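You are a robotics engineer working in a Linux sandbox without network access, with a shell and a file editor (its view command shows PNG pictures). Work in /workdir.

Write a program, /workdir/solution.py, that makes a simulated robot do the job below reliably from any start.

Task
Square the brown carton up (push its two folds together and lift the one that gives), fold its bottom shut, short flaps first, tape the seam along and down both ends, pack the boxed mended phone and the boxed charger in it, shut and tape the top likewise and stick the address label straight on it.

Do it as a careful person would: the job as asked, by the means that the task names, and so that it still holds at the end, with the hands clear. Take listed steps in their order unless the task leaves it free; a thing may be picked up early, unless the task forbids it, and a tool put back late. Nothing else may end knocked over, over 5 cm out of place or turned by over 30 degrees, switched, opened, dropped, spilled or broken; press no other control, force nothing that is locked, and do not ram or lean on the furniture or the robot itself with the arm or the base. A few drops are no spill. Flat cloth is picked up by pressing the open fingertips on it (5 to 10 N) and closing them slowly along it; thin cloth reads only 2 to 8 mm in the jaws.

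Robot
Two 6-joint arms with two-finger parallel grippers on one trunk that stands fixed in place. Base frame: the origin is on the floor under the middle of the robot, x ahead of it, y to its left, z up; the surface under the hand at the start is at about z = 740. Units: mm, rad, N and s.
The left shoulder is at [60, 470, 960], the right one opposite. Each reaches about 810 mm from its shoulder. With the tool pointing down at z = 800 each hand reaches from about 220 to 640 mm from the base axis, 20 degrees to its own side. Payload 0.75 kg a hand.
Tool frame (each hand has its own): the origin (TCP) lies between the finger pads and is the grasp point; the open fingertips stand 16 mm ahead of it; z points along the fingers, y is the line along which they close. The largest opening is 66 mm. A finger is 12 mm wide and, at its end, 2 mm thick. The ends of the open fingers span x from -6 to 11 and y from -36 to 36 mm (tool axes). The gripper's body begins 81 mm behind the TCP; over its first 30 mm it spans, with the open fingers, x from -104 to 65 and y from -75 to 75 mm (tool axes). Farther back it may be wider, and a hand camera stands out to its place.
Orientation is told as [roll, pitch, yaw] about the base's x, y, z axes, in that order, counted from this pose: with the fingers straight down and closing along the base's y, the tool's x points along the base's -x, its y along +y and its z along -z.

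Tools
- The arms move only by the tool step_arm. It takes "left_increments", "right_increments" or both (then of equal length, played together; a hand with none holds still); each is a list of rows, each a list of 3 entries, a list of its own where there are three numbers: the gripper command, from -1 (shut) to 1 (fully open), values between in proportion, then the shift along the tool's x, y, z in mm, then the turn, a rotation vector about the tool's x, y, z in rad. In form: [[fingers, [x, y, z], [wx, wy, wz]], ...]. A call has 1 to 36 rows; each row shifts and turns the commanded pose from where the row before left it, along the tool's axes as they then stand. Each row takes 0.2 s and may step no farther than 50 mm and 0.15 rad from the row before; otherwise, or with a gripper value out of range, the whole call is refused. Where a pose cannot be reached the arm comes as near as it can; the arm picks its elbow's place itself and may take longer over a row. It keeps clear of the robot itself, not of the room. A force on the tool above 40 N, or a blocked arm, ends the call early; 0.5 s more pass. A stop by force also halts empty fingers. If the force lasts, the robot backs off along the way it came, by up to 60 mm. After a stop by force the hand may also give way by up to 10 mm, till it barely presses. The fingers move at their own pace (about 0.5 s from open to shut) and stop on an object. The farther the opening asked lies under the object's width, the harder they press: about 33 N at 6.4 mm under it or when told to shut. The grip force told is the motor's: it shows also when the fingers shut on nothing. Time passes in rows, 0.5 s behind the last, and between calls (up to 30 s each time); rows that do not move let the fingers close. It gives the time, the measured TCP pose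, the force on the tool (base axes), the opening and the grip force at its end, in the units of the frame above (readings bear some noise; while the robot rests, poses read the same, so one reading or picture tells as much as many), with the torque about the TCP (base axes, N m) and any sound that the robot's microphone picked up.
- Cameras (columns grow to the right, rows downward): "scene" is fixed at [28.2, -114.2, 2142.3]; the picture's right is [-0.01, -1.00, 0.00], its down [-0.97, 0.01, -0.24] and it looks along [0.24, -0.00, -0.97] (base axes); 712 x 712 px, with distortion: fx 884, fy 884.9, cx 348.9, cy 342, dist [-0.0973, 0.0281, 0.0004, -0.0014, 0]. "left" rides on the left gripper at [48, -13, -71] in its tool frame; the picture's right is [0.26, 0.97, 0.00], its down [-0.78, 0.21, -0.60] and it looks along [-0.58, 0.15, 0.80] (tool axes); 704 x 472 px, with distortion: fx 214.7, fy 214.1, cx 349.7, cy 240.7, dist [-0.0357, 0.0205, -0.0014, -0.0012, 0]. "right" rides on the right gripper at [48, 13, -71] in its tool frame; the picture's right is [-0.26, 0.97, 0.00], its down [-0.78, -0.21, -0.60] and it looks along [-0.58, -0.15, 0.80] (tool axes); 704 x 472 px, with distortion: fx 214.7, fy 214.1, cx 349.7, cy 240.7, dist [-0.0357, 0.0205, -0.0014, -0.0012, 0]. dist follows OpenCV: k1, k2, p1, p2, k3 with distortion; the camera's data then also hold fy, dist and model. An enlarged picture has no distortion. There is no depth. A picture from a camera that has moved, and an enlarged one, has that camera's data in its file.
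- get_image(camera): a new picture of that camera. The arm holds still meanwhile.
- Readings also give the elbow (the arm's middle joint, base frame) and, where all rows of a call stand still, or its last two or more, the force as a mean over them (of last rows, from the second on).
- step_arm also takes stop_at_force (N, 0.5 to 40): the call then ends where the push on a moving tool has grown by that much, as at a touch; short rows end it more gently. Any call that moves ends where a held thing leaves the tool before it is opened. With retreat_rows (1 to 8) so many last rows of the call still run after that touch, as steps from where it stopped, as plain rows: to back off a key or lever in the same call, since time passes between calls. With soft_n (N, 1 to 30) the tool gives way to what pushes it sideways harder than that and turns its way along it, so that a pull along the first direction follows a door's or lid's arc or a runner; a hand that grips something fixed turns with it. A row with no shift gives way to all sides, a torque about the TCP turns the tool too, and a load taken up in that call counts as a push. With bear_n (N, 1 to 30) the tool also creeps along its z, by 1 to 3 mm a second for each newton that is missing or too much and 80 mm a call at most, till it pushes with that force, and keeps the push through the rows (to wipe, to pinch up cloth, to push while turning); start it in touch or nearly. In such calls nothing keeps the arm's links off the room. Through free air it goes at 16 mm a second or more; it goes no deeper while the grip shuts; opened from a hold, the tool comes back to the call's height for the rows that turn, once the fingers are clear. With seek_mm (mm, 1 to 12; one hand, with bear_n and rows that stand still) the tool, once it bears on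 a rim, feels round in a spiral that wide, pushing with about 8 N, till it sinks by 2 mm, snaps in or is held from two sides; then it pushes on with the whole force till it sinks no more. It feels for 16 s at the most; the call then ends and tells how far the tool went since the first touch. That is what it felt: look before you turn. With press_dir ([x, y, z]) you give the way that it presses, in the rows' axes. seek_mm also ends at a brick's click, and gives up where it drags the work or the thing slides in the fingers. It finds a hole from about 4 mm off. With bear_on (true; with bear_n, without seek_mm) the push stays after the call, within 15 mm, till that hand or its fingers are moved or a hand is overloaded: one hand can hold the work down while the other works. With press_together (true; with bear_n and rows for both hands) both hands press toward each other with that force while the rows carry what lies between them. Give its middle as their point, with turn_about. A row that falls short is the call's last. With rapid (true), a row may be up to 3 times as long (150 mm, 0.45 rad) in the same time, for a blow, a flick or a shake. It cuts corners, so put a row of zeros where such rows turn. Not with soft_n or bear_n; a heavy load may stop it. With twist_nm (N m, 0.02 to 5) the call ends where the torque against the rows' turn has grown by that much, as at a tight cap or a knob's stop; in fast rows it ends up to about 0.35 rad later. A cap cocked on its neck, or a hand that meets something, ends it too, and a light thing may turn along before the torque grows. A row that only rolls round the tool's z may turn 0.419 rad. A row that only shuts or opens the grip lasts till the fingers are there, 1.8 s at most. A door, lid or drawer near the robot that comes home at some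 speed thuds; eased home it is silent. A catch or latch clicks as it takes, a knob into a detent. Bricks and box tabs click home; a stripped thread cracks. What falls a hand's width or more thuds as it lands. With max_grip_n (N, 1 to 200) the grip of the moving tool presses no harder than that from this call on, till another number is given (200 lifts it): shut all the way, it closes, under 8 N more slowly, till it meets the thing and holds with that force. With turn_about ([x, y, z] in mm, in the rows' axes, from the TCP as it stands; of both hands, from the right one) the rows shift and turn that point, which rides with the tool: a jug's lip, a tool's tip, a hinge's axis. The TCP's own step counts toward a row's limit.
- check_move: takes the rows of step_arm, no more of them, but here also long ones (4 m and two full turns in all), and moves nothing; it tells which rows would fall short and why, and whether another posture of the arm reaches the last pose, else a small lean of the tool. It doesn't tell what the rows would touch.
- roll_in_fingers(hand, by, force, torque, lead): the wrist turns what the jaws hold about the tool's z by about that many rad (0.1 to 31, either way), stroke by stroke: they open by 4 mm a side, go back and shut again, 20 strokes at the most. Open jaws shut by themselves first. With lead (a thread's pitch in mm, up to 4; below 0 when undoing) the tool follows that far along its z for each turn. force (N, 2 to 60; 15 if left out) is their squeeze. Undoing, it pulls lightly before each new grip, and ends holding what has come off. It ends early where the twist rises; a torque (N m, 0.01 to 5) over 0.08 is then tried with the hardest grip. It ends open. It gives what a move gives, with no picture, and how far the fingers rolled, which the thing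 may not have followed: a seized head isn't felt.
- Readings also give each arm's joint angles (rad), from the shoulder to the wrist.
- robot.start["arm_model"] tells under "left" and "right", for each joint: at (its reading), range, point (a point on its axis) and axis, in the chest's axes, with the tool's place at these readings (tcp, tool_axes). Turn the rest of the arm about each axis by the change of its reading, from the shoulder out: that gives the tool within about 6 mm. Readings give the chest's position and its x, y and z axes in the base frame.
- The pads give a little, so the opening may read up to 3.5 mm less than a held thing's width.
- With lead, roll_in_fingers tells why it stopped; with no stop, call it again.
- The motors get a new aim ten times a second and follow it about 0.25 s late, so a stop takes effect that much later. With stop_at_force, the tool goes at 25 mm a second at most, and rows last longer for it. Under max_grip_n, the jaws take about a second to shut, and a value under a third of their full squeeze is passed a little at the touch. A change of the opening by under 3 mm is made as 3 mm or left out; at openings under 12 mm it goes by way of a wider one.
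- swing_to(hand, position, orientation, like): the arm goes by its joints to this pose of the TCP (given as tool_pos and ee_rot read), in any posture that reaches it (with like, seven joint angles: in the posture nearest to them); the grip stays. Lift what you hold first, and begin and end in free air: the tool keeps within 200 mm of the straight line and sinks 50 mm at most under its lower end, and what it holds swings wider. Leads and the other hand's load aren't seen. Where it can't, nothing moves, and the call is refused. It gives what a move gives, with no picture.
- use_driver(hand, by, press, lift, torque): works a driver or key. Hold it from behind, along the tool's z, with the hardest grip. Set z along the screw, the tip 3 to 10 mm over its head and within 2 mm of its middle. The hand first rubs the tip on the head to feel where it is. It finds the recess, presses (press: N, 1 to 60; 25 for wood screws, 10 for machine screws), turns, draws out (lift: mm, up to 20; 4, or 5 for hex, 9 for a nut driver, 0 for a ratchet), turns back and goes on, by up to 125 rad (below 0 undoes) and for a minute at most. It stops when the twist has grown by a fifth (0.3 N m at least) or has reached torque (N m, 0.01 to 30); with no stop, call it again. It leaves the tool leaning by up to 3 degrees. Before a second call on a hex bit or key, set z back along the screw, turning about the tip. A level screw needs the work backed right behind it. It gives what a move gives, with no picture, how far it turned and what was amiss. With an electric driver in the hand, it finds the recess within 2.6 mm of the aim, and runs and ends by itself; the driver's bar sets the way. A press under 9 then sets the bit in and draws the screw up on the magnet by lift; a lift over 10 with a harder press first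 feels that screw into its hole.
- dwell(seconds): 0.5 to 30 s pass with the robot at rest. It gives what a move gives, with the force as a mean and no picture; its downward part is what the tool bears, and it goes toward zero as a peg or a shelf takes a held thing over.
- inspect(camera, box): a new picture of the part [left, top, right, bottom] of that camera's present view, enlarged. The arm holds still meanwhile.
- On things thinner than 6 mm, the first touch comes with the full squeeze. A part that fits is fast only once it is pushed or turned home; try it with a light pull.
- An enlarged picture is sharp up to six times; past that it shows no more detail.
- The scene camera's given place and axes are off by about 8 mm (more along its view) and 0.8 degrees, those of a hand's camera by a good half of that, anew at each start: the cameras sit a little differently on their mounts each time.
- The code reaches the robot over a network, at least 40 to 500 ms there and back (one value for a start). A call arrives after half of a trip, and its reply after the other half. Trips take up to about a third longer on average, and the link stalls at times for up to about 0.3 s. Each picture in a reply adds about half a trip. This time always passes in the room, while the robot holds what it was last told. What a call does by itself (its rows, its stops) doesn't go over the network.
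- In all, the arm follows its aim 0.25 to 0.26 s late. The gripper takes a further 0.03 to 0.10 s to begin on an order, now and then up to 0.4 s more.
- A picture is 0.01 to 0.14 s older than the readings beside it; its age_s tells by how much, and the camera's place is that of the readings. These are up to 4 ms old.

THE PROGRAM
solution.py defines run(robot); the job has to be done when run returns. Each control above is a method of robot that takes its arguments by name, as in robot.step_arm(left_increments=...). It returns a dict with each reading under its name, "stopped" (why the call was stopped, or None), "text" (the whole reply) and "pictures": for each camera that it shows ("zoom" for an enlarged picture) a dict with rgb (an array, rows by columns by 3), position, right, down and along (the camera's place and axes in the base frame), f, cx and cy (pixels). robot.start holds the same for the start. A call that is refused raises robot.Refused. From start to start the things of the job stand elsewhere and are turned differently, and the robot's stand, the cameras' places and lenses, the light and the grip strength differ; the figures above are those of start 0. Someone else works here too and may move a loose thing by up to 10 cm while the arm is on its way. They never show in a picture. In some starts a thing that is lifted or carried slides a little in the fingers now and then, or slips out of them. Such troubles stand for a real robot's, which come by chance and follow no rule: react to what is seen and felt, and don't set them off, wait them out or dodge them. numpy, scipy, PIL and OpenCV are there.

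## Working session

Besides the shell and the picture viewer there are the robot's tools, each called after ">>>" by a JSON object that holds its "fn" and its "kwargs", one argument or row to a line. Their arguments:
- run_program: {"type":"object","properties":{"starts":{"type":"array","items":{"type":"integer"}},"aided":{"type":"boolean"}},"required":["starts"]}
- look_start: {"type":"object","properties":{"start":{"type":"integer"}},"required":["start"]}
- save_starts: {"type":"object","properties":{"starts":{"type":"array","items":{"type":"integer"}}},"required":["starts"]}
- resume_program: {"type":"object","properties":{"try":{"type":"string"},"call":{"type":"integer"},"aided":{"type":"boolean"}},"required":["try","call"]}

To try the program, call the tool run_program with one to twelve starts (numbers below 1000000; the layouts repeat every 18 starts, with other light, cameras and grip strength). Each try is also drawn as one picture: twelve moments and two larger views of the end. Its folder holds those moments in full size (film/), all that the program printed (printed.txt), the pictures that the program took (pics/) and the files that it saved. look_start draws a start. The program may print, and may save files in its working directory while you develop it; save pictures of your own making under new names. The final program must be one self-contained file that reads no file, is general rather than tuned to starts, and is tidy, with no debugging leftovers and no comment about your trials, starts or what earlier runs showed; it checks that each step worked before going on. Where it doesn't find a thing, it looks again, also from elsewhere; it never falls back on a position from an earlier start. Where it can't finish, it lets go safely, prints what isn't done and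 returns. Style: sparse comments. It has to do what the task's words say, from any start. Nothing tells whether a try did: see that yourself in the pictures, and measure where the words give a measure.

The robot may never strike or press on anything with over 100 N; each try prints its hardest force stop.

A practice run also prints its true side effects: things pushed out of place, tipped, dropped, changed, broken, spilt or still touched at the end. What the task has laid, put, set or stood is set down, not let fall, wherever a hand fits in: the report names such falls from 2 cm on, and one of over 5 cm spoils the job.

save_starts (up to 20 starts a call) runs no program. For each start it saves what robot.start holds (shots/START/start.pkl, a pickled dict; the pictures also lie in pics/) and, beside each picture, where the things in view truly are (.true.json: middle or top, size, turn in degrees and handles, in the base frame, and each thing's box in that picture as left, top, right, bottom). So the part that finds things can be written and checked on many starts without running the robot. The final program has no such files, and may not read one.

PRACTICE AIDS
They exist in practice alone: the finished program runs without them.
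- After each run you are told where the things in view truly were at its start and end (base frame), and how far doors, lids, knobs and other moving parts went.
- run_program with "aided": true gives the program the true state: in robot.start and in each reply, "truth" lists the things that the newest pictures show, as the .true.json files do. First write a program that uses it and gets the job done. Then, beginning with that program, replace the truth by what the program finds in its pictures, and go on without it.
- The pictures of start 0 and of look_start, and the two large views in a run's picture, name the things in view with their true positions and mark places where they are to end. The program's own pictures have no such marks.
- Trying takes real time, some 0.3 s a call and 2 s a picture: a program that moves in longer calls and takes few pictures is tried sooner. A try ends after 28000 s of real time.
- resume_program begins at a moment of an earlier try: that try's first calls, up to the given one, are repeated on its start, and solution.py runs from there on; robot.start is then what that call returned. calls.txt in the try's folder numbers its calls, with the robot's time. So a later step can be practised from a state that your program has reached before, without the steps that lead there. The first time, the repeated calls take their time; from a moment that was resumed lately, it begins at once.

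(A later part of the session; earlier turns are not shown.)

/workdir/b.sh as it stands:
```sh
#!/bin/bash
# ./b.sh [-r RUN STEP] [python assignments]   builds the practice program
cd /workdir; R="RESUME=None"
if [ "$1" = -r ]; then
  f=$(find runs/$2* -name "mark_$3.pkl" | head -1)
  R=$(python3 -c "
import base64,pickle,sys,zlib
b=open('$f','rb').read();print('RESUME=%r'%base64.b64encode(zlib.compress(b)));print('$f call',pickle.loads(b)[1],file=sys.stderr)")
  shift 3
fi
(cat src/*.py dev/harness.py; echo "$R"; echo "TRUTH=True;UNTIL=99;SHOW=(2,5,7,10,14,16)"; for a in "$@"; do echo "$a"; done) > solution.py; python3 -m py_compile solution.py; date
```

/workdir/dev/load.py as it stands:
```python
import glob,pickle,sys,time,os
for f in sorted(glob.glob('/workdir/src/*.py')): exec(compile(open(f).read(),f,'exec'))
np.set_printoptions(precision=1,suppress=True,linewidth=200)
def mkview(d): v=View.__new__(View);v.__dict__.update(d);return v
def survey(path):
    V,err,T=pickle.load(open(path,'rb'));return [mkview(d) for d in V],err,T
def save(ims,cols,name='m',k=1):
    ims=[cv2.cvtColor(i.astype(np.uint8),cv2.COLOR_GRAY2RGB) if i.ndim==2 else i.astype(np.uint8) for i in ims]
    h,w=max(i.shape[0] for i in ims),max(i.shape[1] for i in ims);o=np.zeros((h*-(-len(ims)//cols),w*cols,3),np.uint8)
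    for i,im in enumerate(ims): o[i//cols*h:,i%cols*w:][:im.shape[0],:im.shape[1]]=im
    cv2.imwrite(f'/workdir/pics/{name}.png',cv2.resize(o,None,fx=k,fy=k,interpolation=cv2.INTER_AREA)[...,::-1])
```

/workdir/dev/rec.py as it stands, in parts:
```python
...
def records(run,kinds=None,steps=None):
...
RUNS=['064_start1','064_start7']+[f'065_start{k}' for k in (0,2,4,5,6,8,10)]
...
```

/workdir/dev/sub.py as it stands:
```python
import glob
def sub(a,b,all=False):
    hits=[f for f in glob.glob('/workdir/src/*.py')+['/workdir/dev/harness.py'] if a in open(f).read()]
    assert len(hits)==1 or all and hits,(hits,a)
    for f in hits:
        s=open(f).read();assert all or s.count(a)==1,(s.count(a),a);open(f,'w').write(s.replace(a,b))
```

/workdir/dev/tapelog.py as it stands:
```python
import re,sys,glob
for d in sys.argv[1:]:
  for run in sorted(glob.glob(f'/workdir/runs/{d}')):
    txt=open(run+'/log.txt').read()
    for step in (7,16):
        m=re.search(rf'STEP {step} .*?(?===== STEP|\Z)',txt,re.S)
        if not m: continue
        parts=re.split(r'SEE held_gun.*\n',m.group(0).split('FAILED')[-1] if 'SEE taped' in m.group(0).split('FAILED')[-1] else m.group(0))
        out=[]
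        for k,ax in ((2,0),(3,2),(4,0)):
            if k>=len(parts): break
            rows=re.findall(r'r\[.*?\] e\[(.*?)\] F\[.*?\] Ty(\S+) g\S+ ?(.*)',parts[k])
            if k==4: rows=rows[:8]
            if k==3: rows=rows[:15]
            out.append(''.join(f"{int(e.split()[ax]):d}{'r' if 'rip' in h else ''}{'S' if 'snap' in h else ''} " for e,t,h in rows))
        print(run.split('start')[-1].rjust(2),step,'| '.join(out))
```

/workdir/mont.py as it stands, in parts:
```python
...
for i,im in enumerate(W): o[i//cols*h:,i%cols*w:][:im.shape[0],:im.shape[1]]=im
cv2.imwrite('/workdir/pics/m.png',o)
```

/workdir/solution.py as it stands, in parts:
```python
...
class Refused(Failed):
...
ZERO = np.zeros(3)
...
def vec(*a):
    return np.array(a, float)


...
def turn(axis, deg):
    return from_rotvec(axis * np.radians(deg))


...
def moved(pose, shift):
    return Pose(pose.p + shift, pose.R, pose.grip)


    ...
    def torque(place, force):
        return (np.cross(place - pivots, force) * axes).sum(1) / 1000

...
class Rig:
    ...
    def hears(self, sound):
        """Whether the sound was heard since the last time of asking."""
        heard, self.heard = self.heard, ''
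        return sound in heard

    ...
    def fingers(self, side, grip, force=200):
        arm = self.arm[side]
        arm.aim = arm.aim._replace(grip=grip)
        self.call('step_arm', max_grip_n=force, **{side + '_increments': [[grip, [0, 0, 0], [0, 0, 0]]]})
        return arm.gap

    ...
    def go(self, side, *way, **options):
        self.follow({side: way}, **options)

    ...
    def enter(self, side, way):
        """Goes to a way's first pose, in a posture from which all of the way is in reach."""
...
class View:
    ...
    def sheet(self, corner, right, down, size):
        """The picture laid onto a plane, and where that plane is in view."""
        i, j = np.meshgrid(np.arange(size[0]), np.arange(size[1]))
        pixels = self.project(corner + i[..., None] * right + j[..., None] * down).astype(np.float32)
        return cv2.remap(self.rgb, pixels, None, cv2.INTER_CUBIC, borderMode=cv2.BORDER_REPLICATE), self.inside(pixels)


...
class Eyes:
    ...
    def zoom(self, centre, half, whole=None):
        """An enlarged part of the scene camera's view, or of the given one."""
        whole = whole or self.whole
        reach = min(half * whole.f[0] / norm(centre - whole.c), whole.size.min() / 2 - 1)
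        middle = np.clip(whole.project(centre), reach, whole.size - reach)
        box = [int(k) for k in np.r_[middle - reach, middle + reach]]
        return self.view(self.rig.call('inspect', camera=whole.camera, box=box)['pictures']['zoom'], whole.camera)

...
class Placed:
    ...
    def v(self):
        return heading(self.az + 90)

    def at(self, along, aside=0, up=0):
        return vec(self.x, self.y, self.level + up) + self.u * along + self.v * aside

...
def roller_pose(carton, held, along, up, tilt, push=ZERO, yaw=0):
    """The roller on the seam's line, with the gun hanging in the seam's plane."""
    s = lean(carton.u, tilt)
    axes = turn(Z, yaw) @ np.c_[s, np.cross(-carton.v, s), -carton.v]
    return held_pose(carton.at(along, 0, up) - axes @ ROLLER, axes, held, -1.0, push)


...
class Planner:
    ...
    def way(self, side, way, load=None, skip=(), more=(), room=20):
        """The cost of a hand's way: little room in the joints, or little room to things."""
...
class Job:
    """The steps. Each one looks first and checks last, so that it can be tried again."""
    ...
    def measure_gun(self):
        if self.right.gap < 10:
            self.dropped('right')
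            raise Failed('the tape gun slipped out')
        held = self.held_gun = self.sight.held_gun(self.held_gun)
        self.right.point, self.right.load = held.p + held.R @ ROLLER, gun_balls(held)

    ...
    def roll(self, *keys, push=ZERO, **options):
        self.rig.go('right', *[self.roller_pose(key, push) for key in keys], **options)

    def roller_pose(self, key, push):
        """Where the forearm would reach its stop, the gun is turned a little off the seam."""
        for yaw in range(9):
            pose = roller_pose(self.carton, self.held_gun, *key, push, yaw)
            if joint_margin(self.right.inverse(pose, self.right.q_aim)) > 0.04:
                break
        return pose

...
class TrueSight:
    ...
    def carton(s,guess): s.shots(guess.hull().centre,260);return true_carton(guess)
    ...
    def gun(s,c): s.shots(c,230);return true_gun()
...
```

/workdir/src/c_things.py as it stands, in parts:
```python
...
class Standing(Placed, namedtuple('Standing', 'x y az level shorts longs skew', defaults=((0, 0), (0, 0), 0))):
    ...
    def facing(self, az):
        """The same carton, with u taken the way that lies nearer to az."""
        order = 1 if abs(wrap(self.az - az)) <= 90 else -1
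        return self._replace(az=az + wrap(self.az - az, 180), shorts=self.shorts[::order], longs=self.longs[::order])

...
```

>>> {"fn": "resume_program", "kwargs": {
  "try": "065_start8",
  "call": 219,
  "aided": true
}}

```text
start 8: the program ran to its end; ended at 612 s after 117 calls; force stops 0; side effects: ship carton back bottom is still touched; ship gun is still touched; picture: runs/068_start8/film.png
truly, at the start (base frame, mm): brown carton middle [353.0, -244.0, 742.0], turned -78.0 degrees; boxed mended phone middle [374.0, 82.0, 765.0], turned -164.0 degrees; brown carton inside top [310.0, -253.0, 818.0], turned -78.0 degrees; boxed charger middle [289.0, -34.0, 755.0], turned -26.0 degrees; address label middle [536.0, 42.0, 815.0], turned -95.0 degrees; brown carton back wall middle [384.0, -390.0, 751.0], turned to 178.0 degrees (shut 90.0, open 0.0); brown carton back top flap middle [471.0, -372.0, 751.0], turned to 0.0 degrees (shut 90.0, open 0.0); brown carton back bottom flap middle [297.0, -409.0, 751.0], turned to 0.0 degrees (shut 90.0, open 0.0); red tape gun middle [394.0, -571.0, 769.0], turned 10.0 degrees; brown carton front top flap middle [440.0, -225.0, 742.0], turned to 0.0 degrees (shut 90.0, open 0.0); brown carton left wall middle [346.0, -209.0, 748.0], turned to 2.0 degrees (shut 90.0, open 0.0); brown carton left top flap middle [429.0, -192.0, 748.0], turned to 0.0 degrees (shut 90.0, open 0.0); brown carton front bottom flap middle [266.0, -262.0, 742.0], turned to 0.0 degrees (shut 90.0, open 0.0); brown carton left bottom flap middle [263.0, -227.0, 748.0], turned to 0.0 degrees (shut 90.0, open 0.0); label feeder middle [562.0, 40.0, 777.0], turned -95.0 degrees; leaflet middle [746.0, -313.0,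 873.0], turned -98.0 degrees
truly, at the end (base frame, mm): brown carton middle [379.0, -180.0, 866.0], turned -19.0 degrees; boxed mended phone middle [466.0, 167.0, 765.0], turned -180.0 degrees; brown carton inside top [404.0, -107.0, 911.0], turned -19.0 degrees; boxed charger middle [286.0, 168.0, 755.0], turned -29.0 degrees; address label middle [536.0, 42.0, 815.0], turned -95.0 degrees; brown carton left bottom flap middle [331.0, -81.0, 910.0], turned to 94.2 degrees (shut 90.0, open 0.0); brown carton back bottom flap middle [410.0, -69.0, 917.0], turned to 90.4 degrees (shut 90.0, open 0.0); red tape gun middle [139.0, -158.0, 1058.0], turned -2.0 degrees; brown carton front bottom flap middle [389.0, -151.0, 940.0], turned to 53.3 degrees (shut 90.0, open 0.0); brown carton back wall middle [422.0, -32.0, 866.0], turned to 87.6 degrees (shut 90.0, open 0.0); brown carton left wall middle [294.0, -71.0, 866.0], turned to 92.4 degrees (shut 90.0, open 0.0); brown carton right bottom flap middle [470.0, -131.0, 911.0], turned to 93.0 degrees (shut 90.0, open 0.0); brown carton right wall middle [507.0, -142.0, 866.0], turned to 92.4 degrees (shut 90.0, open 0.0); brown carton left top flap middle [294.0, -71.0, 782.0], turned to -0.0 degrees (shut 90.0, open 0.0); brown carton front top flap middle [379.0, -181.0, 778.0], turned to -0.7 degrees (shut 90.0, open 0.0); label feeder middle [562.0, 40.0, 777.0], turned -95.0 degrees
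truly, parts that move: brown carton back wall turns from 90 (shut) to 0 (open) degrees: 178 at the start, 87.6 to 178 on the way, 87.6 at the end; brown carton back top flap turns from 90 (shut) to 0 (open) degrees: 0 at the start, 0 to 5.6 on the way, 2.7 at the end; brown carton back bottom flap turns from 90 (shut) to 0 (open) degrees: 0 at the start, 0 to 90.5 on the way, 90.4 at the end; brown carton front top flap turns from 90 (shut) to 0 (open) degrees: 0 at the start, -1.8 to 1.3 on the way, -0.7 at the end; brown carton left wall turns from 90 (shut) to 0 (open) degrees: 2 at the start, 2 to 92.5 on the way, 92.4 at the end; brown carton left top flap turns from 90 (shut) to 0 (open) degrees: 0 at the start, 0 to 0 on the way, -0 at the end; brown carton front bottom flap turns from 90 (shut) to 0 (open) degrees: 0 at the start, 0 to 90.4 on the way, 53.3 at the end; brown carton left bottom flap turns from 90 (shut) to 0 (open) degrees: 0 at the start, 0 to 94.2 on the way, 94.2 at the end
d10: -136/0.42 -135/0.47 -134/0.53 -133/0.59 -130/0.61 -129/0.62 -127/0.71 -126/0.69 -124/0.69 -123/0.63 []
d22: -132/0.29 -129/0.28 -127/0.27 -124/0.27 -124/0.39 -124/0.43 -123/0.63 -123/0.68 -123/0.66 -122/0.70 []
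d34: -133/0.27 -130/0.29 -127/0.25 -123/0.25 -123/0.39 -123/0.41 -123/0.52 -123/0.58 -122/0.63 -122/0.67 []
d46: -132/0.25 -130/0.25 -127/0.28 -125/0.28 -123/0.34 -123/0.49 -123/0.57 -122/0.63 -122/0.60 -122/0.67 []
calls 336 cpu 1
```

```bash
cd /workdir && sed -n 18,75p runs/068_start8/log.txt; python3 dev/tapelog.py '065*'
```

```text
238 step 4 t501 r[528 -143 1194] e[-2 -1 -1] F[-9 -3 -6] Ty0.08 g21.8  
239 step 2 t502 r[528 -143 1154] e[-1 -1 -1] F[1 0 -2] Ty0.07 g21.8  
241 step 24 t508 l[362 -81 935] e[-4 1 -0] F[3 -2 17] Ty-0.51 g65.9  
242 step 4 t510 r[419 -143 1158] e[-1 3 1] F[8 1 -4] Ty0.12 g21.8  
243 step 4 t512 r[309 -149 1159] e[-2 1 1] F[6 2 -5] Ty0.17 g21.8  
244 step 4 t513 r[217 -153 1151] e[-0 0 1] F[6 3 -4] Ty0.18 g21.8  
245 step 4 t514 r[170 -155 1117] e[-1 0 0] F[4 4 -4] Ty0.24 g21.8  
246 step 4 t516 r[123 -156 1083] e[-2 1 -0] F[4 5 -5] Ty0.24 g21.8  
247 step 2 t517 r[100 -157 1062] e[-2 0 -5] F[1 -0 -1] Ty0.24 g21.8  
248 gun in hand [1 -5 -3] [0 2 1]
248 SEE held_gun  0.0s
249 step 4 t519 r[94 -157 1030] e[-1 0 -2] F[1 -1 1] Ty0.25 g21.8  
250 step 4 t520 r[95 -158 1003] e[-4 1 -3] F[-4 -4 -2] Ty0.38 g21.8  
251 step 1 t521 r[95 -158 1003] e[-5 3 -2] F[-5 -4 0] Ty0.42 g21.8  
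252 step 1 t522 r[96 -157 1003] e[-6 5 -2] F[-7 -5 -1] Ty0.47 g21.8  
253 step 1 t523 r[97 -156 1005] e[-8 6 -2] F[-8 -3 -1] Ty0.53 g21.8  
254 step 1 t524 r[99 -156 1004] e[-8 5 -2] F[-9 -3 -1] Ty0.59 g21.8  
255 step 1 t524 r[102 -156 1005] e[-7 6 -1] F[-9 -5 0] Ty0.61 g21.8  
256 step 1 t525 r[103 -155 1006] e[-8 7 -1] F[-9 -4 0] Ty0.62 g21.8  
257 step 1 t526 r[104 -155 1006] e[-9 7 -0] F[-12 -4 1] Ty0.71 g21.8  
258 step 1 t527 r[106 -155 1006] e[-9 7 -0] F[-12 -4 2] Ty0.69 g21.8  
259 step 1 t528 r[107 -155 1006] e[-10 7 -0] F[-12 -4 1] Ty0.69 g21.8  
260 step 1 t529 r[109 -155 1006] e[-10 8 0] F[-12 -3 -0] Ty0.63 g21.8  
261 step 2 t530 r[90 -160 1005] e[-1 -2 0] F[3 6 -10] Ty0.27 g21.8  
262 step 4 t532 r[112 -157 1059] e[-1 1 1] F[1 2 -10] Ty0.26 g21.8  
263 step 4 t533 r[135 -156 1112] e[-1 2 0] F[1 2 -8] Ty0.24 g21.8  
264 step 4 t534 r[135 -157 1173] e[-1 -1 1] F[2 1 -7] Ty0.27 g21.8  
265 step 2 t535 r[135 -157 1203] e[-1 -1 1] F[1 2 -8] Ty0.29 g21.8  
267 step 4 t537 r[120 -157 1149] e[-3 0 -1] F[0 -1 -1] Ty0.24 g21.8  
268 step 4 t538 r[105 -158 1094] e[-3 1 -2] F[-1 -1 -1] Ty0.28 g21.8  
269 step 2 t540 r[99 -158 1068] e[-1 -0 -3] F[0 -0 -1] Ty0.28 g21.8  
270 step 4 t541 r[94 -158 1029] e[-2 0 -3] F[1 -1 0] Ty0.25 g21.8  
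271 step 4 t543 r[89 -159 989] e[-2 -0 -5] F[1 0 1] Ty0.30 g21.8  
272 step 1 t543 r[96 -157 991] e[-1 1 -2] F[-2 -4 -1] Ty0.29 g21.8  
273 step 1 t544 r[99 -157 991] e[-1 1 -2] F[-2 -4 -2] Ty0.29 g21.8  
274 step 1 t545 r[102 -157 991] e[0 2 -1] F[-3 -4 -0] Ty0.28 g21.8  
275 step 1 t546 r[104 -157 991] e[-0 2 -2] F[-2 -4 -1] Ty0.27 g21.8  
276 step 1 t547 r[107 -157 991] e[0 1 -2] F[-0 -5 -4] Ty0.27 g21.8  
277 step 1 t548 r[107 -156 992] e[-1 1 -1] F[-4 -4 -2] Ty0.39 g21.8  
278 step 1 t549 r[107 -157 991] e[-3 2 -2] F[-6 -4 -2] Ty0.43 g21.8  
279 step 1 t549 r[108 -156 992] e[-4 4 -2] F[-8 -5 0] Ty0.63 g21.8  
280 step 1 t550 r[109 -155 993] e[-6 5 -2] F[-10 -4 2] Ty0.68 g21.8  
281 step 1 t551 r[109 -156 993] e[-8 6 -2] F[-12 -5 2] Ty0.66 g21.8  
282 step 1 t552 r[110 -156 993] e[-9 7 -2] F[-13 -4 1] Ty0.70 g21.8  
283 step 2 t553 r[89 -159 990] e[-2 -1 -3] F[2 5 -8] Ty0.30 g22.2  
284 step 4 t554 r[108 -157 1045] e[-3 1 -0] F[1 2 -9] Ty0.25 g22.2  
285 step 4 t556 r[130 -157 1100] e[-0 2 2] F[0 1 -8] Ty0.29 g22.2  
286 step 4 t557 r[136 -157 1158] e[1 1 2] F[2 1 -8] Ty0.23 g22.2  
287 step 3 t559 r[136 -157 1204] e[1 1 3] F[2 1 -7] Ty0.29 g22.2  
289 step 4 t560 r[121 -156 1148] e[-2 1 -2] F[1 -2 -1] Ty0.24 g22.2  
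290 step 4 t562 r[105 -157 1096] e[-3 2 -1] F[0 -1 -1] Ty0.24 g22.2  
291 step 2 t563 r[98 -157 1069] e[-2 2 -2] F[-1 -0 1] Ty0.26 g22.2  
292 step 4 t564 r[94 -158 1032] e[-2 2 -3] F[-0 0 2] Ty0.29 g22.2  
293 step 4 t566 r[90 -158 996] e[-3 0 -3] F[0 1 1] Ty0.25 g22.2  
294 step 3 t567 r[96 -157 979] e[-2 2 -2] F[-2 -4 0] Ty0.25 g22.2  
295 step 1 t568 r[98 -157 978] e[-2 2 -3] F[-2 -4 0] Ty0.27 g22.2  
296 step 1 t569 r[101 -156 978] e[-1 3 -2] F[-3 -4 0] Ty0.29 g22.2  
297 step 1 t570 r[104 -156 979] e[-0 2 -2] F[-1 -4 -2] Ty0.25 g22.2  
 0 7 -2 -1 5 7 9 7r 7r 7r -1 -2 1 1 | 2 -2r -2r -2r -3r -3r -3r -3r -4r -4r -4r -5r -5r 3 4 | -3 -5r -3r -3 -1 -1 -2S -3 
 0 16 -2 1 6r 6 7 6rS 5r 5r -3 0 1 1 | 3 -2r -3r -3r -3r -3r -3r -4r -5r -5 -6 -6 -8 3 3S | -3 -3r -3 -2 -2 -1 -1S -3 
10 7 -1 2 6 6 8 7r 7r 7r -1 0 0 -1 | 1 -2r -3r -2r -3r -3r -2r -3r -3r -4r -4r -4r -4r 2 1 | -2 -3r -2r -1 -1 -1 -1S -2 
10 16 -3 1 4r 5 4rS 3r 3r 1 1 -1 0 | 1 -3r -3r -3r -3r -4 -3r -4r -4r -4r -4r -4r -5 1 0 | -3 -3r -2 -2r -2 -2 -2S -3 
 2 7 0 2 3 3 5 8 4 4r 4 -3 0 0 0 1 | 0 -2r -2r -2r -2r -2r -1r -1r -1r -1r -1r -1r 0r 2 1 | -3 -2r -1 0 0 0 -1S -2 
 2 16 -2 2 1 1 2 5r 2rS 2r 2 -5 -2 0 0 -1 | 0 -2r -2r -2r -2r -1 -1r -1r -1r 0r 0r 0r 0 0 1 | -4 -4 -2 0 0 0 -1 -1 
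 4 7 -2 1 6 7 6 7 6r 6r 6r -3 0 0 1 1 | 2 -1r -2r -2r -2r -2r -1r -2r -2r -2r -2r -2r -3r 3 2 | -3 -3r -2 -1 -1 -1 -1S -2 
 4 16 -3 -1 3 3r 4 5r 4rS 3r 3r -5 -2 0 1 1 | 3 -2r -2r -3r -2r -3 -2r -3r -3r -2r -2r -3r -3 2 2 | -3 -4r -3r -2 -1 0 -1S -5 
 5 7 -1 0 4 4 5 7 3 3 3 -4 -1 0 1 0 | 2 -2r -2r -2r -2r -2r -2r -2 -3r -3r -3r -3r -3r 1 1 | -1 -2 -2 0 1 1 2 0 
 5 16 -3 0 2 3 3r 5 3rS 3r 3r -5 -2 0 1 0 | 1 -2r -2r -2r -2r -2r -2r -3r -3r -3r -3r -3r -3 1 1 | -3 -4r -3 -2 0 1 -1 0S 
 6 7 -3 1 6 6 7 9 7r 6r 6r -1 1 0 0 0 | 2 -2r -2r -3r -3r -3 -2 -2r -2r -2r -2r -2r -2r 2 1 | -2 -4r -2r -1 0 0 -1S -2 
 6 16 -4 -2 3r 4 3 7 5rS 5r 5r -3 0 0 -1 -1 | 1 -2r -2r -2r -2r -2r -2r -2r -2r -2r -2r -2r -2r 1 1 | -2 -5r -5r -4rS -3 -2 -3S -4 
 8 7 -2 0 5 8 6r 6r 6r 0 0 1 1 | 0 -2r -2r -1r -1r -1r 0r 0r 1r 1r 1r 2r 2r 2 4 | -2 -3r -2r -2 -1 -1 -2S -1 
 8 16 0 0 5r 5 7 6rS 6r 5r -2 -2 -1 0 | -1 -3r -2r -2r -2r -2r -1r 0r 0r 0r 1r 1r 2r 2 3 | -3 -4r -4r -4rS -3 -2S -2 0 
```

View /workdir/runs/068_start8/x.png

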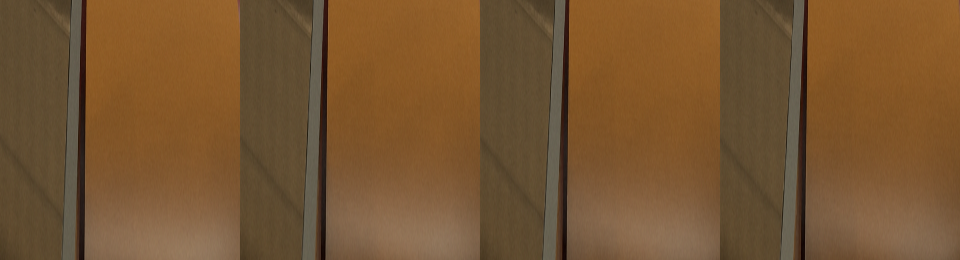

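View /workdir/runs/068_start8/film.png

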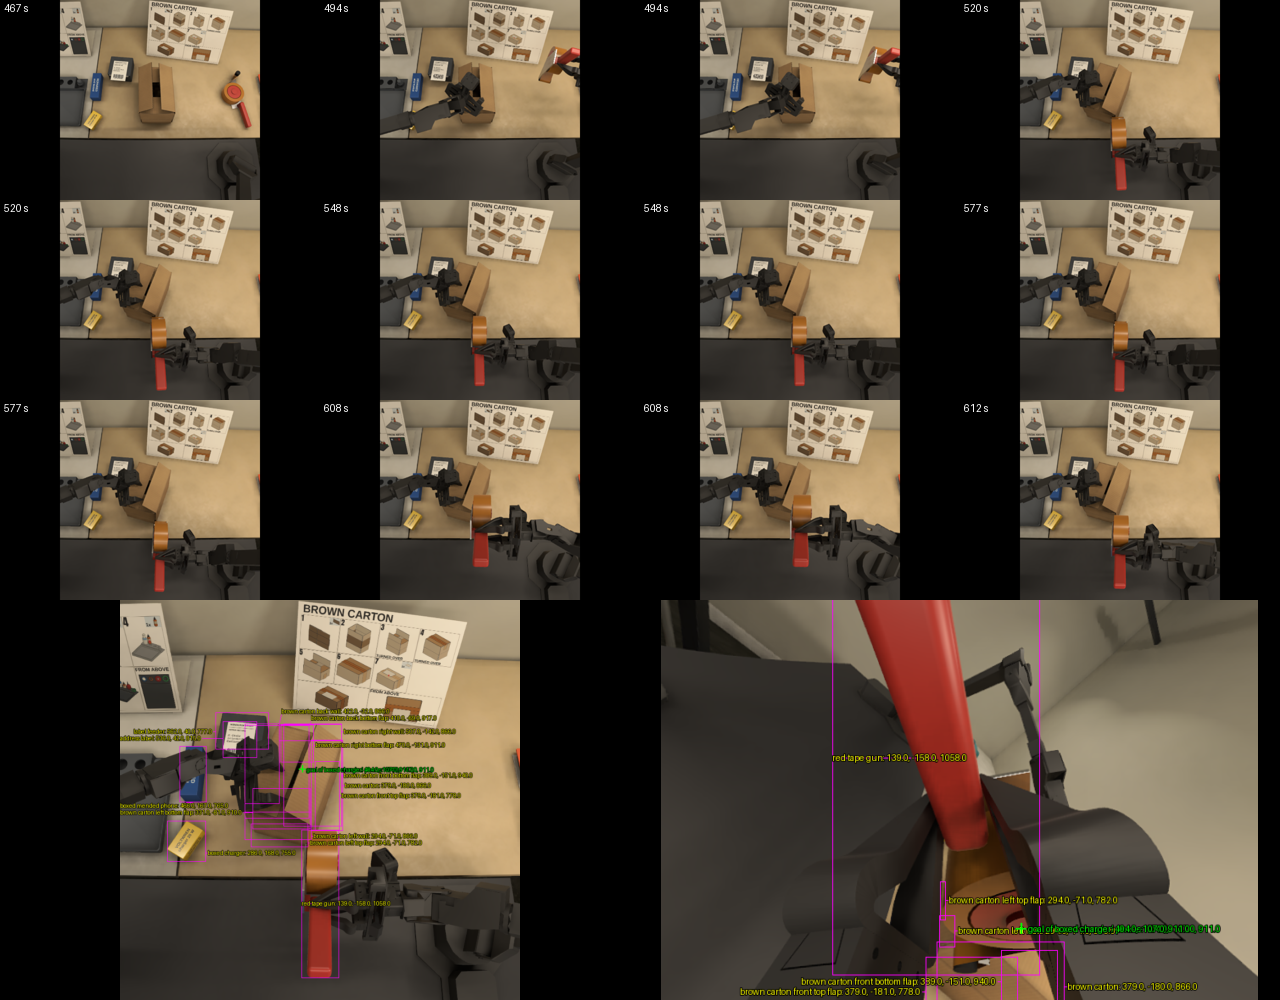

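```bash
cd /workdir && cat > dev/x2.py <<'E'
def near(job):
    rig=job.rig;c=job.carton;a=job.right;ims=[];u=c.u
    job.roll((-108, 17, 22), (-122, 17, 45), (-131, 3, 66), (-135, -9, 68), step=5, twist=0.07);job.measure_gun()
    def shot():
        job.roll((-150,30,60),step=15);p=a.aim;rig.go('right',moved(p,-c.v*70+Z*30),step=15);v=job.sight.eyes.zoom(c.at(-114,0,-40),90)
        ims.append(np.vstack([v.sheet(c.at(-30,50,4),-c.v*.5,-c.u*.5,(200,168))[0],v.sheet(c.at(-114,50,4),-c.v*.5,-Z*.5,(200,180))[0]]));rig.go('right',p,step=15)
    shot()
    for d in (18,44,31,54):
        job.roll((-140,-d,72),(-133,-d,72),step=10);rig.hears('');o=f'd{d}:'
        for al in range(-129,-110,2):
            job.roll((al,-d,72),push=c.u*min(5,(al+130)/2));h=rig.heard
            o+=f' {(a.p+a.R@a.point-c.at(0))@c.u:.0f}/{a.torque[1]:.2f}'+'S'*('snap' in h)+'r'*rig.hears('rip')
            if 'rip' in h or a.gap>22.5: break
        job.roll((-140,-d,70));shot();print(o,rig.heard.split())
    cv2.imwrite('x.png',np.hstack(ims)[...,::-1]);raise SystemExit
Job.tape_near_end=near
_run=run
def run(robot):
    with suppress(SystemExit): _run(robot)
E
./b.sh -r 065_start8 7 'UNTIL=8' 'SHOW=()'; cat dev/x2.py >> solution.py; grep -n -A45 "STEP 7" runs/065_start5/log.txt | tail -5;  sed -n '/STEP 7/,/STEP 8/p' runs/065_start5/log.txt | cut -c1-90 | sed -n 22,75p
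```

```text
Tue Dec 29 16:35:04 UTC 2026
180-231 step 4 t457 r[496 -133 1136] e[1 0 -2] F[8 1 3] Ty0.12 g21.8 rip 
181-232 step 4 t458 r[474 -134 1136] e[1 0 -2] F[7 1 2] Ty0.09 g21.8 rip 
182-233 step 4 t460 r[451 -134 1136] e[1 1 -2] F[8 1 2] Ty0.14 g21.8 rip 
183-234 step 2 t461 r[440 -135 1136] e[1 1 -2] F[8 2 2] Ty0.12 g21.8 rip 
184-235 step 24 t466 l[359 -69 936] e[-2 1 1] F[4 -4 20] Ty-0.29 g66.1  
213 gun in hand [-8 -1 -5] [-0 5 -1]
213 SEE held_gun  0.0s
214 step 4 t438 r[560 -131 1046] e[-1 1 -2] F[1 0 -2] Ty0.06 g22.0  
215 step 2 t439 r[546 -132 1051] e[0 -0 2] F[10 1 -5] Ty0.08 g21.8  
216 step 2 t440 r[533 -132 1049] e[4 0 -0] F[12 2 -5] Ty-0.56 g22.0  
217 step 1 t441 r[521 -133 1049] e[4 1 -0] F[12 1 -4] Ty-0.55 g22.9  
218 step 1 t441 r[509 -134 1049] e[5 0 -1] F[12 2 -5] Ty-0.63 g23.8  
219 step 1 t442 r[499 -136 1049] e[7 -1 -0] F[14 2 -5] Ty-0.67 g24.6  
220 step 4 t444 r[497 -136 1064] e[3 -2 -5] F[5 0 -9] Ty-0.60 g24.6  
221 step 4 t445 r[496 -135 1084] e[3 -1 -3] F[4 -0 -8] Ty-0.56 g24.6  
222 step 4 t446 r[497 -134 1103] e[3 -1 -2] F[3 0 -7] Ty-0.42 g24.6  
223 step 4 t448 r[513 -132 1102] e[-4 1 -3] F[-6 -2 -6] Ty-0.07 g23.8  
224 step 4 t449 r[534 -133 1104] e[-1 -1 -3] F[-8 -1 -5] Ty-0.04 g22.3  
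225 step 4 t450 r[544 -134 1118] e[-0 -1 1] F[-0 1 -7] Ty0.07 g21.8  
226 step 4 t452 r[540 -133 1132] e[1 0 1] F[11 2 -2] Ty0.04 g22.0  
227 step 3 t453 r[527 -133 1135] e[-0 2 4] F[10 2 -3] Ty0.10 g21.8  
228 gun in hand [-22 -2 -10] [-0 8 -0]
228 SEE held_gun  0.0s
229 step 3 t454 r[527 -132 1147] e[-0 1 2] F[0 -1 -8] Ty0.08 g21.8  
230 step 4 t456 r[518 -133 1135] e[1 0 -2] F[9 2 3] Ty0.14 g21.8 rip 
231 step 4 t457 r[496 -133 1136] e[1 0 -2] F[8 1 3] Ty0.12 g21.8 rip 
232 step 4 t458 r[474 -134 1136] e[1 0 -2] F[7 1 2] Ty0.09 g21.8 rip 
233 step 4 t460 r[451 -134 1136] e[1 1 -2] F[8 1 2] Ty0.14 g21.8 rip 
234 step 2 t461 r[440 -135 1136] e[1 1 -2] F[8 2 2] Ty0.12 g21.8 rip 
235 step 24 t466 l[359 -69 936] e[-2 1 1] F[4 -4 20] Ty-0.29 g66.1  
236 step 4 t467 r[412 -136 1137] e[1 1 -2] F[7 2 2] Ty0.04 g21.8 rip 
237 step 4 t469 r[382 -136 1137] e[0 1 -2] F[6 2 3] Ty0.01 g21.8  
238 step 4 t470 r[353 -138 1137] e[2 0 -3] F[6 1 2] Ty-0.03 g21.8 rip 
239 step 4 t472 r[321 -139 1136] e[3 -0 -3] F[5 2 2] Ty-0.07 g21.8 rip 
240 step 4 t473 r[291 -141 1134] e[3 -1 -3] F[5 1 1] Ty-0.12 g21.8 rip 
241 step 4 t474 r[262 -141 1133] e[3 -1 -3] F[5 2 2] Ty-0.11 g21.8 rip 
242 step 4 t476 r[233 -142 1131] e[2 -0 -3] F[5 2 2] Ty-0.15 g21.8 rip 
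243 step 4 t477 r[223 -143 1135] e[-2 0 1] F[5 3 -4] Ty0.21 g21.8  
244 step 4 t478 r[205 -143 1128] e[-2 1 1] F[5 2 -2] Ty0.23 g21.8  
245 step 4 t480 r[188 -143 1122] e[-2 1 1] F[4 2 -2] Ty0.24 g21.8  
246 step 4 t481 r[171 -145 1115] e[-1 1 0] F[4 4 -3] Ty0.28 g21.8  
247 step 4 t483 r[151 -146 1109] e[-2 0 1] F[5 3 -3] Ty0.30 g21.8  
248 step 4 t484 r[137 -147 1098] e[-2 1 -0] F[2 3 -2] Ty0.29 g21.8  
249 step 4 t485 r[123 -150 1084] e[-3 3 0] F[1 2 -1] Ty0.30 g21.8  
250 step 4 t487 r[111 -152 1066] e[-3 1 -5] F[0 -1 -0] Ty0.37 g21.8  
251 step 4 t488 r[99 -154 1052] e[-2 1 -5] F[-0 1 0] Ty0.37 g21.8  
252 step 4 t490 r[85 -158 1038] e[-2 1 -4] F[1 1 -2] Ty0.34 g21.8  
253 step 4 t491 r[80 -159 1022] e[-2 0 -6] F[0 -1 0] Ty0.36 g21.8  
254 gun in hand [-19 -1 -13] [0 8 0]
254 SEE held_gun  0.0s
255 step 3 t492 r[87 -153 1017] e[-1 1 -5] F[-1 -5 -2] Ty0.39 g21.8  
256 step 4 t494 r[96 -148 1019] e[-2 4 -2] F[-4 -5 -1] Ty0.53 g22.0  
257 step 1 t494 r[99 -146 1020] e[-2 3 -2] F[-4 -4 -4] Ty0.63 g22.0  
258 step 4 t496 r[109 -143 1012] e[-0 4 -1] F[-5 -5 -1] Ty0.61 g22.3  
259 step 3 t497 r[123 -142 1010] e[1 3 -1] F[-4 -5 -2] Ty0.41 g22.3  
260 step 3 t498 r[139 -143 1026] e[1 2 3] F[-0 1 -10] Ty0.39 g22.3  
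261 step 2 t499 r[150 -143 1034] e[2 1 4] F[0 1 -10] Ty0.39 g22.3  
262 step 2 t500 r[158 -142 1040] e[0 3 4] F[-1 0 -9] Ty0.41 g22.3  
263 step 2 t501 r[167 -142 1047] e[0 3 5] F[-4 -3 -5] Ty0.40 g22.3  runs/065_start8/mark_7.pkl call 219
```

>>> {"fn": "resume_program", "kwargs": {
  "try": "065_start8",
  "call": 219,
  "aided": true
}}

```text
start 8: the program ran to its end; ended at 671 s after 160 calls; force stops 0; side effects: ship carton back bottom is still touched; ship gun is still touched; picture: runs/069_start8/film.png
truly, at the start (base frame, mm): brown carton middle [353.0, -244.0, 742.0], turned -78.0 degrees; boxed mended phone middle [374.0, 82.0, 765.0], turned -164.0 degrees; brown carton inside top [310.0, -253.0, 818.0], turned -78.0 degrees; boxed charger middle [289.0, -34.0, 755.0], turned -26.0 degrees; address label middle [536.0, 42.0, 815.0], turned -95.0 degrees; brown carton back wall middle [384.0, -390.0, 751.0], turned to 178.0 degrees (shut 90.0, open 0.0); brown carton back top flap middle [471.0, -372.0, 751.0], turned to 0.0 degrees (shut 90.0, open 0.0); brown carton back bottom flap middle [297.0, -409.0, 751.0], turned to 0.0 degrees (shut 90.0, open 0.0); red tape gun middle [394.0, -571.0, 769.0], turned 10.0 degrees; brown carton front top flap middle [440.0, -225.0, 742.0], turned to 0.0 degrees (shut 90.0, open 0.0); brown carton left wall middle [346.0, -209.0, 748.0], turned to 2.0 degrees (shut 90.0, open 0.0); brown carton left top flap middle [429.0, -192.0, 748.0], turned to 0.0 degrees (shut 90.0, open 0.0); brown carton front bottom flap middle [266.0, -262.0, 742.0], turned to 0.0 degrees (shut 90.0, open 0.0); brown carton left bottom flap middle [263.0, -227.0, 748.0], turned to 0.0 degrees (shut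 90.0, open 0.0); label feeder middle [562.0, 40.0, 777.0], turned -95.0 degrees; leaflet middle [746.0, -313.0, 873.0], turned -98.0 degrees
truly, at the end (base frame, mm): brown carton middle [388.0, -218.0, 866.0], turned 2.0 degrees; boxed mended phone middle [466.0, 167.0, 765.0], turned -180.0 degrees; brown carton inside top [385.0, -141.0, 911.0], turned 2.0 degrees; boxed charger middle [286.0, 168.0, 755.0], turned -29.0 degrees; address label middle [536.0, 42.0, 815.0], turned -95.0 degrees; brown carton back bottom flap middle [389.0, -102.0, 917.0], turned to 90.4 degrees (shut 90.0, open 0.0); red tape gun middle [139.0, -156.0, 1059.0], turned -2.0 degrees; brown carton back wall middle [388.0, -64.0, 866.0], turned to 92.1 degrees (shut 90.0, open 0.0); brown carton left bottom flap middle [314.0, -145.0, 911.0], turned to 93.6 degrees (shut 90.0, open 0.0); brown carton front bottom flap middle [387.0, -180.0, 917.0], turned to 90.1 degrees (shut 90.0, open 0.0); brown carton right bottom flap middle [462.0, -137.0, 911.0], turned to 93.0 degrees (shut 90.0, open 0.0); brown carton left wall middle [276.0, -145.0, 866.0], turned to 87.9 degrees (shut 90.0, open 0.0); brown carton back top flap middle [388.0, -67.0, 778.0], turned to 4.7 degrees (shut 90.0, open 0.0); brown carton right wall middle [500.0, -137.0, 866.0], turned to 87.9 degrees (shut 90.0, open 0.0); brown carton left top flap middle [276.0, -145.0, 781.0], turned to -0.0 degrees (shut 90.0, open 0.0); brown carton front top flap middle [388.0, -218.0, 778.0], turned to 0.4 degrees (shut 90.0, open 0.0)
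truly, parts that move: brown carton back wall turns from 90 (shut) to 0 (open) degrees: 178 at the start, 92.1 to 178 on the way, 92.1 at the end; brown carton back top flap turns from 90 (shut) to 0 (open) degrees: 0 at the start, 0 to 5.6 on the way, 4.7 at the end; brown carton back bottom flap turns from 90 (shut) to 0 (open) degrees: 0 at the start, 0 to 90.4 on the way, 90.4 at the end; brown carton front top flap turns from 90 (shut) to 0 (open) degrees: 0 at the start, -0.5 to 0.7 on the way, 0.4 at the end; brown carton left wall turns from 90 (shut) to 0 (open) degrees: 2 at the start, 2 to 87.9 on the way, 87.9 at the end; brown carton left top flap turns from 90 (shut) to 0 (open) degrees: 0 at the start, 0 to 0 on the way, -0 at the end; brown carton front bottom flap turns from 90 (shut) to 0 (open) degrees: 0 at the start, 0 to 90.4 on the way, 90.1 at the end; brown carton left bottom flap turns from 90 (shut) to 0 (open) degrees: 0 at the start, 0 to 93.7 on the way, 93.6 at the end
d18: -130/0.30 -127/0.28 -126/0.40 -125/0.40 -124/0.64r ['snap']
d44: -130/0.33 -127/0.26 -124/0.36 -124/0.47 -124/0.54 -123/0.72 -122/0.71 -121/0.74 -120/0.77 -119/0.71 []
d31: -129/0.26 -126/0.27 -123/0.27 -120/0.27 -120/0.41 -120/0.54 -119/0.56r ['snap']
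d54: -130/0.27 -128/0.31 -124/0.27 -121/0.28 -120/0.37 -120/0.61 -119/0.60 -119/0.61 -119/0.62 -119/0.62 []
calls 379 cpu 1
```

View /workdir/runs/069_start8/x.png

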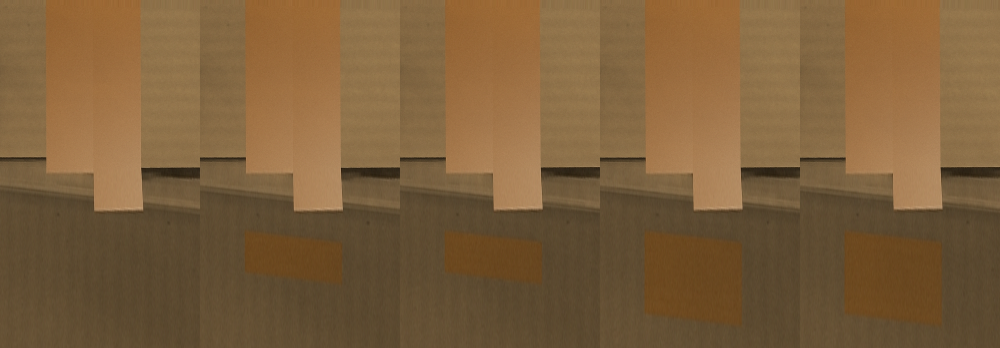

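```bash
cd /workdir
cat dev/rec.py; cat > dev/t1.py <<'E'
from rec import *
ims=[]
for run in RUNS:
  for r in records(run,['taped']):
    c=r['args'][0].facing(0);v=r['views'][0]
    top=v.sheet(c.at(125,40,4),-c.v,-c.u,(80,240))[0];wall=v.sheet(c.at(-114,40,4),-c.v,-Z,(80,80))[0]
    im=np.vstack([top,wall]).copy();cv2.putText(im,run.split('start')[-1]+'/'+str(r['step']),(2,12),0,.45,(255,255,255));ims.append(im);print(run,v.c.round(),end=' ')
cv2.imwrite('/workdir/pics/m.png',np.hstack(ims)[...,::-1])
E
cd dev && python3 t1.py
```

```text
exec(open('/workdir/dev/load.py').read())
OFFLINE=True;_k=(Rig.call,Rig.play,Eyes.view,run)
exec(open('/workdir/dev/harness.py').read())
Rig.call,Rig.play,Eyes.view,run=_k
def records(run,kinds=None,steps=None):
    d=glob.glob(f'/workdir/runs/{run}')[0];out=[]
    calls=[int(l.split()[0]) for l in open(d+'/calls.txt') if 'get_image' in l or 'inspect' in l]
    files=sorted(glob.glob(d+'/pics/*.png'),key=lambda f:int(os.path.basename(f).split('_')[0]));files=dict(zip(calls,files[-len(calls):]))
    for i,f in enumerate(pickle.load(open(d+'/record.pkl','rb'))):
        if kinds and f[0]['kind'] not in kinds or steps is not None and f[0]['step'] not in steps: continue
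        r=thaw(f);r['i']=i;r['run']=os.path.basename(d)
        for v in r['views']:
            v.path=files[v.n];v.rgb=cv2.imread(v.path)[...,::-1].copy()
        out.append(r)
    return out
RUNS=['064_start1','064_start7']+[f'065_start{k}' for k in (0,2,4,5,6,8,10)]
def draw(pic,shape,k=1,col=(0,255,255),im=None,length=12):
    if im is None: im=cv2.resize(pic.view.rgb,None,fx=k,fy=k,interpolation=cv2.INTER_CUBIC)
    i,t=pic.pieces(shape,length)
    for p in pic.view.project(on_lines(segments(shape),i,t[:,2:7:4])): cv2.line(im,*[tuple(((q+.5)*k*16-8).astype(int)) for q in p],col,1,cv2.LINE_AA,4)
    return im
def model(c):
    if isinstance(c,Lying): return lying_shape,list(c),(6,6,2,4)
    return (lambda *x:standing_shape(c.level,*x)),[c.x,c.y,c.az,c.skew,*c.shorts,*c.longs],(6,6,2,2,6,6,6,6)
064_start1 [ -95. -240. 2085.] 064_start1 [ -95. -240. 2085.] 064_start7 [  40. -266. 2063.] 064_start7 [  40. -266. 2063.] 065_start0 [  29. -115. 2145.] 065_start0 [  29. -115. 2145.] 065_start2 [ 118.  208. 1757.] 065_start2 [ 118.  208. 1757.] 065_start4 [ 255.  -22. 1782.] 065_start4 [ 255.  -22. 1782.] 065_start5 [ -17.  -14. 1750.] 065_start5 [ -17.  -14. 1750.] 065_start6 [  55.  115. 2107.] 065_start6 [  55.  115. 2107.] 065_start8 [  47. -140. 1702.] 065_start8 [  47. -140. 1702.] 065_start10 [ 104.  -59. 1705.] 065_start10 [ 104.  -59. 1705.] 
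```

View /workdir/pics/m.png

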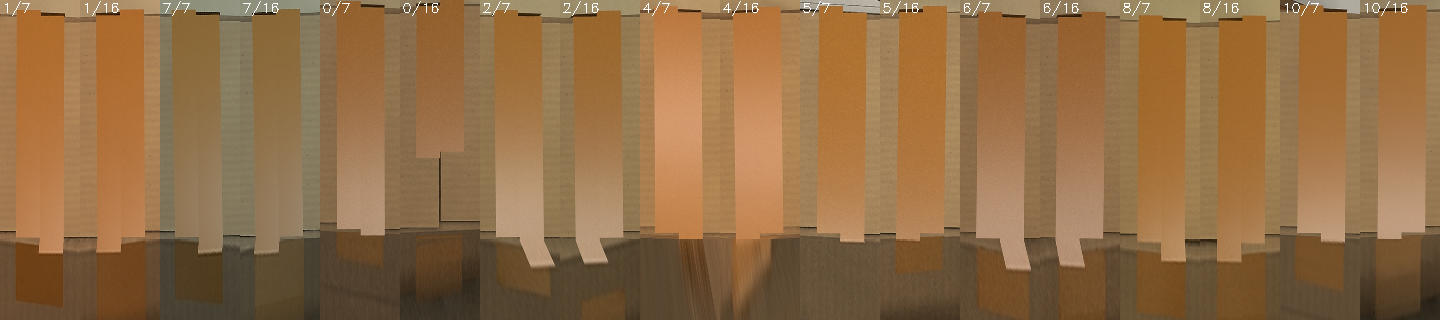

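```bash
cd /workdir && python3 - <<'E'
import sys;sys.path.insert(0,'dev')
from sub import sub
sub("vec(189, 27, 0), vec(112, 0, 0)","vec(189, 27, 0), vec(120, 0, 0)")
sub('''        rig.enter('right', [moved(way[0], Z * 80)._replace(grip=1.0)] + way)''','''        back = gun.R[:, 0] * -10
        rig.enter('right', [moved(way[0], back + Z * 80)._replace(grip=1.0)] + way)''')
sub('''        rig.go('right', moved(way[0], Z * 25), way[0], step=15)
''','''        rig.go('right', moved(way[0], back + Z * 25), moved(way[0], back), step=15)
        rig.fingers('right', 0.0)
        rig.go('right', moved(self.right.aim, back * -1.5), step=4)
''')
sub('''def roller_pose(carton, held, along, up, tilt, push=ZERO, yaw=0):''','''def roller_pose(carton, held, along, up, tilt, bank=0, push=ZERO, yaw=0):''')
sub("axes = turn(Z, yaw) @ np.c_[s,","axes = turn(Z, yaw) @ turn(carton.u, -bank) @ np.c_[s,")
sub("*key, push, yaw)","*key, push=push, yaw=yaw)")
E
cat > dev/x2.py <<'E'
def st(job):
    rig=job.rig;a=job.right;c=job.carton;h=rig.heard;p=a.p+a.R@a.point-c.at(0)
    return f' {p@c.u:.0f},{p[2]:.0f}/{a.torque[1]:.2f}/{a.gap:.1f}'+'S'*('snap' in h)+'R'*rig.hears('rip')
def far(job):
    rig=job.rig;c=job.carton;u=c.u;o='far'
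    job.roll((140,-50,8),(130,-50,8),step=10);rig.hears('')
    for al in range(124,90,-4):
        job.roll((al,-50,8),push=-u*4);o+=st(job)
        if o[-1]=='R': break
    o+=' |'
    for d in (40,30,20,10,2): job.roll((al,-d,8),push=-u*4,step=5);o+=st(job)
    job.roll((126,0,4),(126,24,0),(108,24,0),step=5);print(o)
def near(job):
    rig=job.rig;c=job.carton;a=job.right;ims=[];u=c.u
    job.roll((-108, 17, 22), (-122, 17, 45), (-131, 3, 60), (-135, -9, 60), step=5, twist=0.07)
    for d,lam,bank,quick in ((10,60,0,0),(28,60,0,1),(46,70,15,0)):
        job.roll((-138,-d,lam,bank),step=10);job.measure_gun();job.roll((-134,-d,lam,bank));rig.hears('');o=f'd{d}:'
        for al in (range(-120,-100,4) if quick else range(-128,-110,2)):
            if quick: job.roll((-140,-d,lam,bank))
            job.roll((al,-d,lam,bank),push=c.u*min(4,(al+130)/2),step=49);o+=st(job)
            if o[-1]=='R' or a.gap>23: break
        print(o)
    job.roll((-140,-46,60),(-150,30,60),step=15);job.measure_gun();p=a.aim;rig.go('right',moved(p,-c.v*70+Z*30),step=15);v=job.sight.eyes.zoom(c.at(-114,0,-40),90)
    cv2.imwrite('x.png',np.vstack([v.sheet(c.at(-30,50,4),-c.v*.5,-c.u*.5,(200,168))[0],v.sheet(c.at(-114,50,4),-c.v*.5,-Z*.5,(200,180))[0]])[...,::-1]);raise SystemExit
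Job.tape_near_end=near;Job.tape_far_end=far
_run=run
def run(robot):
    with suppress(SystemExit): _run(robot)
E
./b.sh -r 065_start5 7 'UNTIL=8' 'SHOW=()'; cat dev/x2.py >> solution.py
```

```text
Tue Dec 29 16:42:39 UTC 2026runs/065_start5/mark_7.pkl call 187
```

>>> {"fn": "resume_program", "kwargs": {
  "try": "065_start5",
  "call": 187,
  "aided": true
}}

```text
start 5: the program ran to its end; ended at 422 s after 22 calls; force stops 0; side effects: none; picture: runs/070_start5/film.png
truly, at the start (base frame, mm): brown carton middle [355.0, -84.0, 742.0], turned -102.0 degrees; boxed mended phone middle [306.0, 251.0, 765.0], turned 176.0 degrees; brown carton inside top [311.0, -75.0, 818.0], turned -102.0 degrees; boxed charger middle [292.0, 110.0, 755.0], turned -80.0 degrees; address label middle [512.0, 115.0, 815.0], turned -79.0 degrees; label feeder middle [537.0, 120.0, 777.0], turned -79.0 degrees; brown carton left wall middle [362.0, -50.0, 748.0], turned to 2.0 degrees (shut 90.0, open 0.0); brown carton back wall middle [324.0, -231.0, 751.0], turned to 178.0 degrees (shut 90.0, open 0.0); brown carton front bottom flap middle [268.0, -66.0, 742.0], turned to 0.0 degrees (shut 90.0, open 0.0); brown carton left bottom flap middle [279.0, -32.0, 748.0], turned to 0.0 degrees (shut 90.0, open 0.0); brown carton back bottom flap middle [237.0, -212.0, 751.0], turned to 0.0 degrees (shut 90.0, open 0.0); brown carton left top flap middle [445.0, -68.0, 748.0], turned to 0.0 degrees (shut 90.0, open 0.0); brown carton front top flap middle [442.0, -103.0, 742.0], turned to 0.0 degrees (shut 90.0, open 0.0); brown carton back top flap middle [411.0, -249.0, 751.0], turned to 0.0 degrees (shut 90.0, open 0.0); grey caddy middle [391.0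, 440.0, 764.0], turned -90.0 degrees; red tape gun middle [394.0, -471.0, 769.0], turned 10.0 degrees
truly, at the end (base frame, mm): brown carton middle [389.0, -196.0, 866.0], turned 7.0 degrees; boxed mended phone middle [306.0, 251.0, 765.0], turned 176.0 degrees; brown carton inside top [380.0, -120.0, 911.0], turned 7.0 degrees; boxed charger middle [447.0, 242.0, 755.0], turned -30.0 degrees; address label middle [512.0, 115.0, 815.0], turned -79.0 degrees; orange press pad middle [315.0, -654.0, 767.0], turned -90.0 degrees; press pad rest middle [315.0, -654.0, 752.0], turned -90.0 degrees; red dust blower middle [450.0, 605.0, 800.0], turned -90.0 degrees; bare display middle [308.0, -758.0, 766.0], turned -90.0 degrees; cracked black glass middle [324.0, -758.0, 768.0], turned -90.0 degrees
truly, parts that move: brown carton left wall turns from 90 (shut) to 0 (open) degrees: 2 at the start, 2 to 87.4 on the way, 87.4 at the end; brown carton back wall turns from 90 (shut) to 0 (open) degrees: 178 at the start, 178 to 178 on the way, 178 at the end; brown carton front bottom flap turns from 90 (shut) to 0 (open) degrees: 0 at the start, 0 to 53.3 on the way, 53.2 at the end; brown carton left bottom flap turns from 90 (shut) to 0 (open) degrees: 0 at the start, 0 to 93.4 on the way, 93.4 at the end; brown carton back bottom flap turns from 90 (shut) to 0 (open) degrees: 0 at the start, 0 to 0 on the way, 0 at the end; brown carton left top flap turns from 90 (shut) to 0 (open) degrees: 0 at the start, 0 to 0 on the way, 0 at the end; brown carton front top flap turns from 90 (shut) to 0 (open) degrees: 0 at the start, -1.1 to 0 on the way, -1 at the end; brown carton back top flap turns from 90 (shut) to 0 (open) degrees: 0 at the start, 0 to 0 on the way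, 0 at the end
  @199 step 7 Trying again: stopped in row 15 (right hand): the held thing left the tool; the commanded pose is now the measured one
  @205 step 7 Trying again: the right arm cannot reach
  @207 step 7 Trying again: the right arm cannot reach
  @209 step 7 Giving up: the right arm cannot reach
NOT DONE from 7 tape the bottom
calls 209 cpu 0
```

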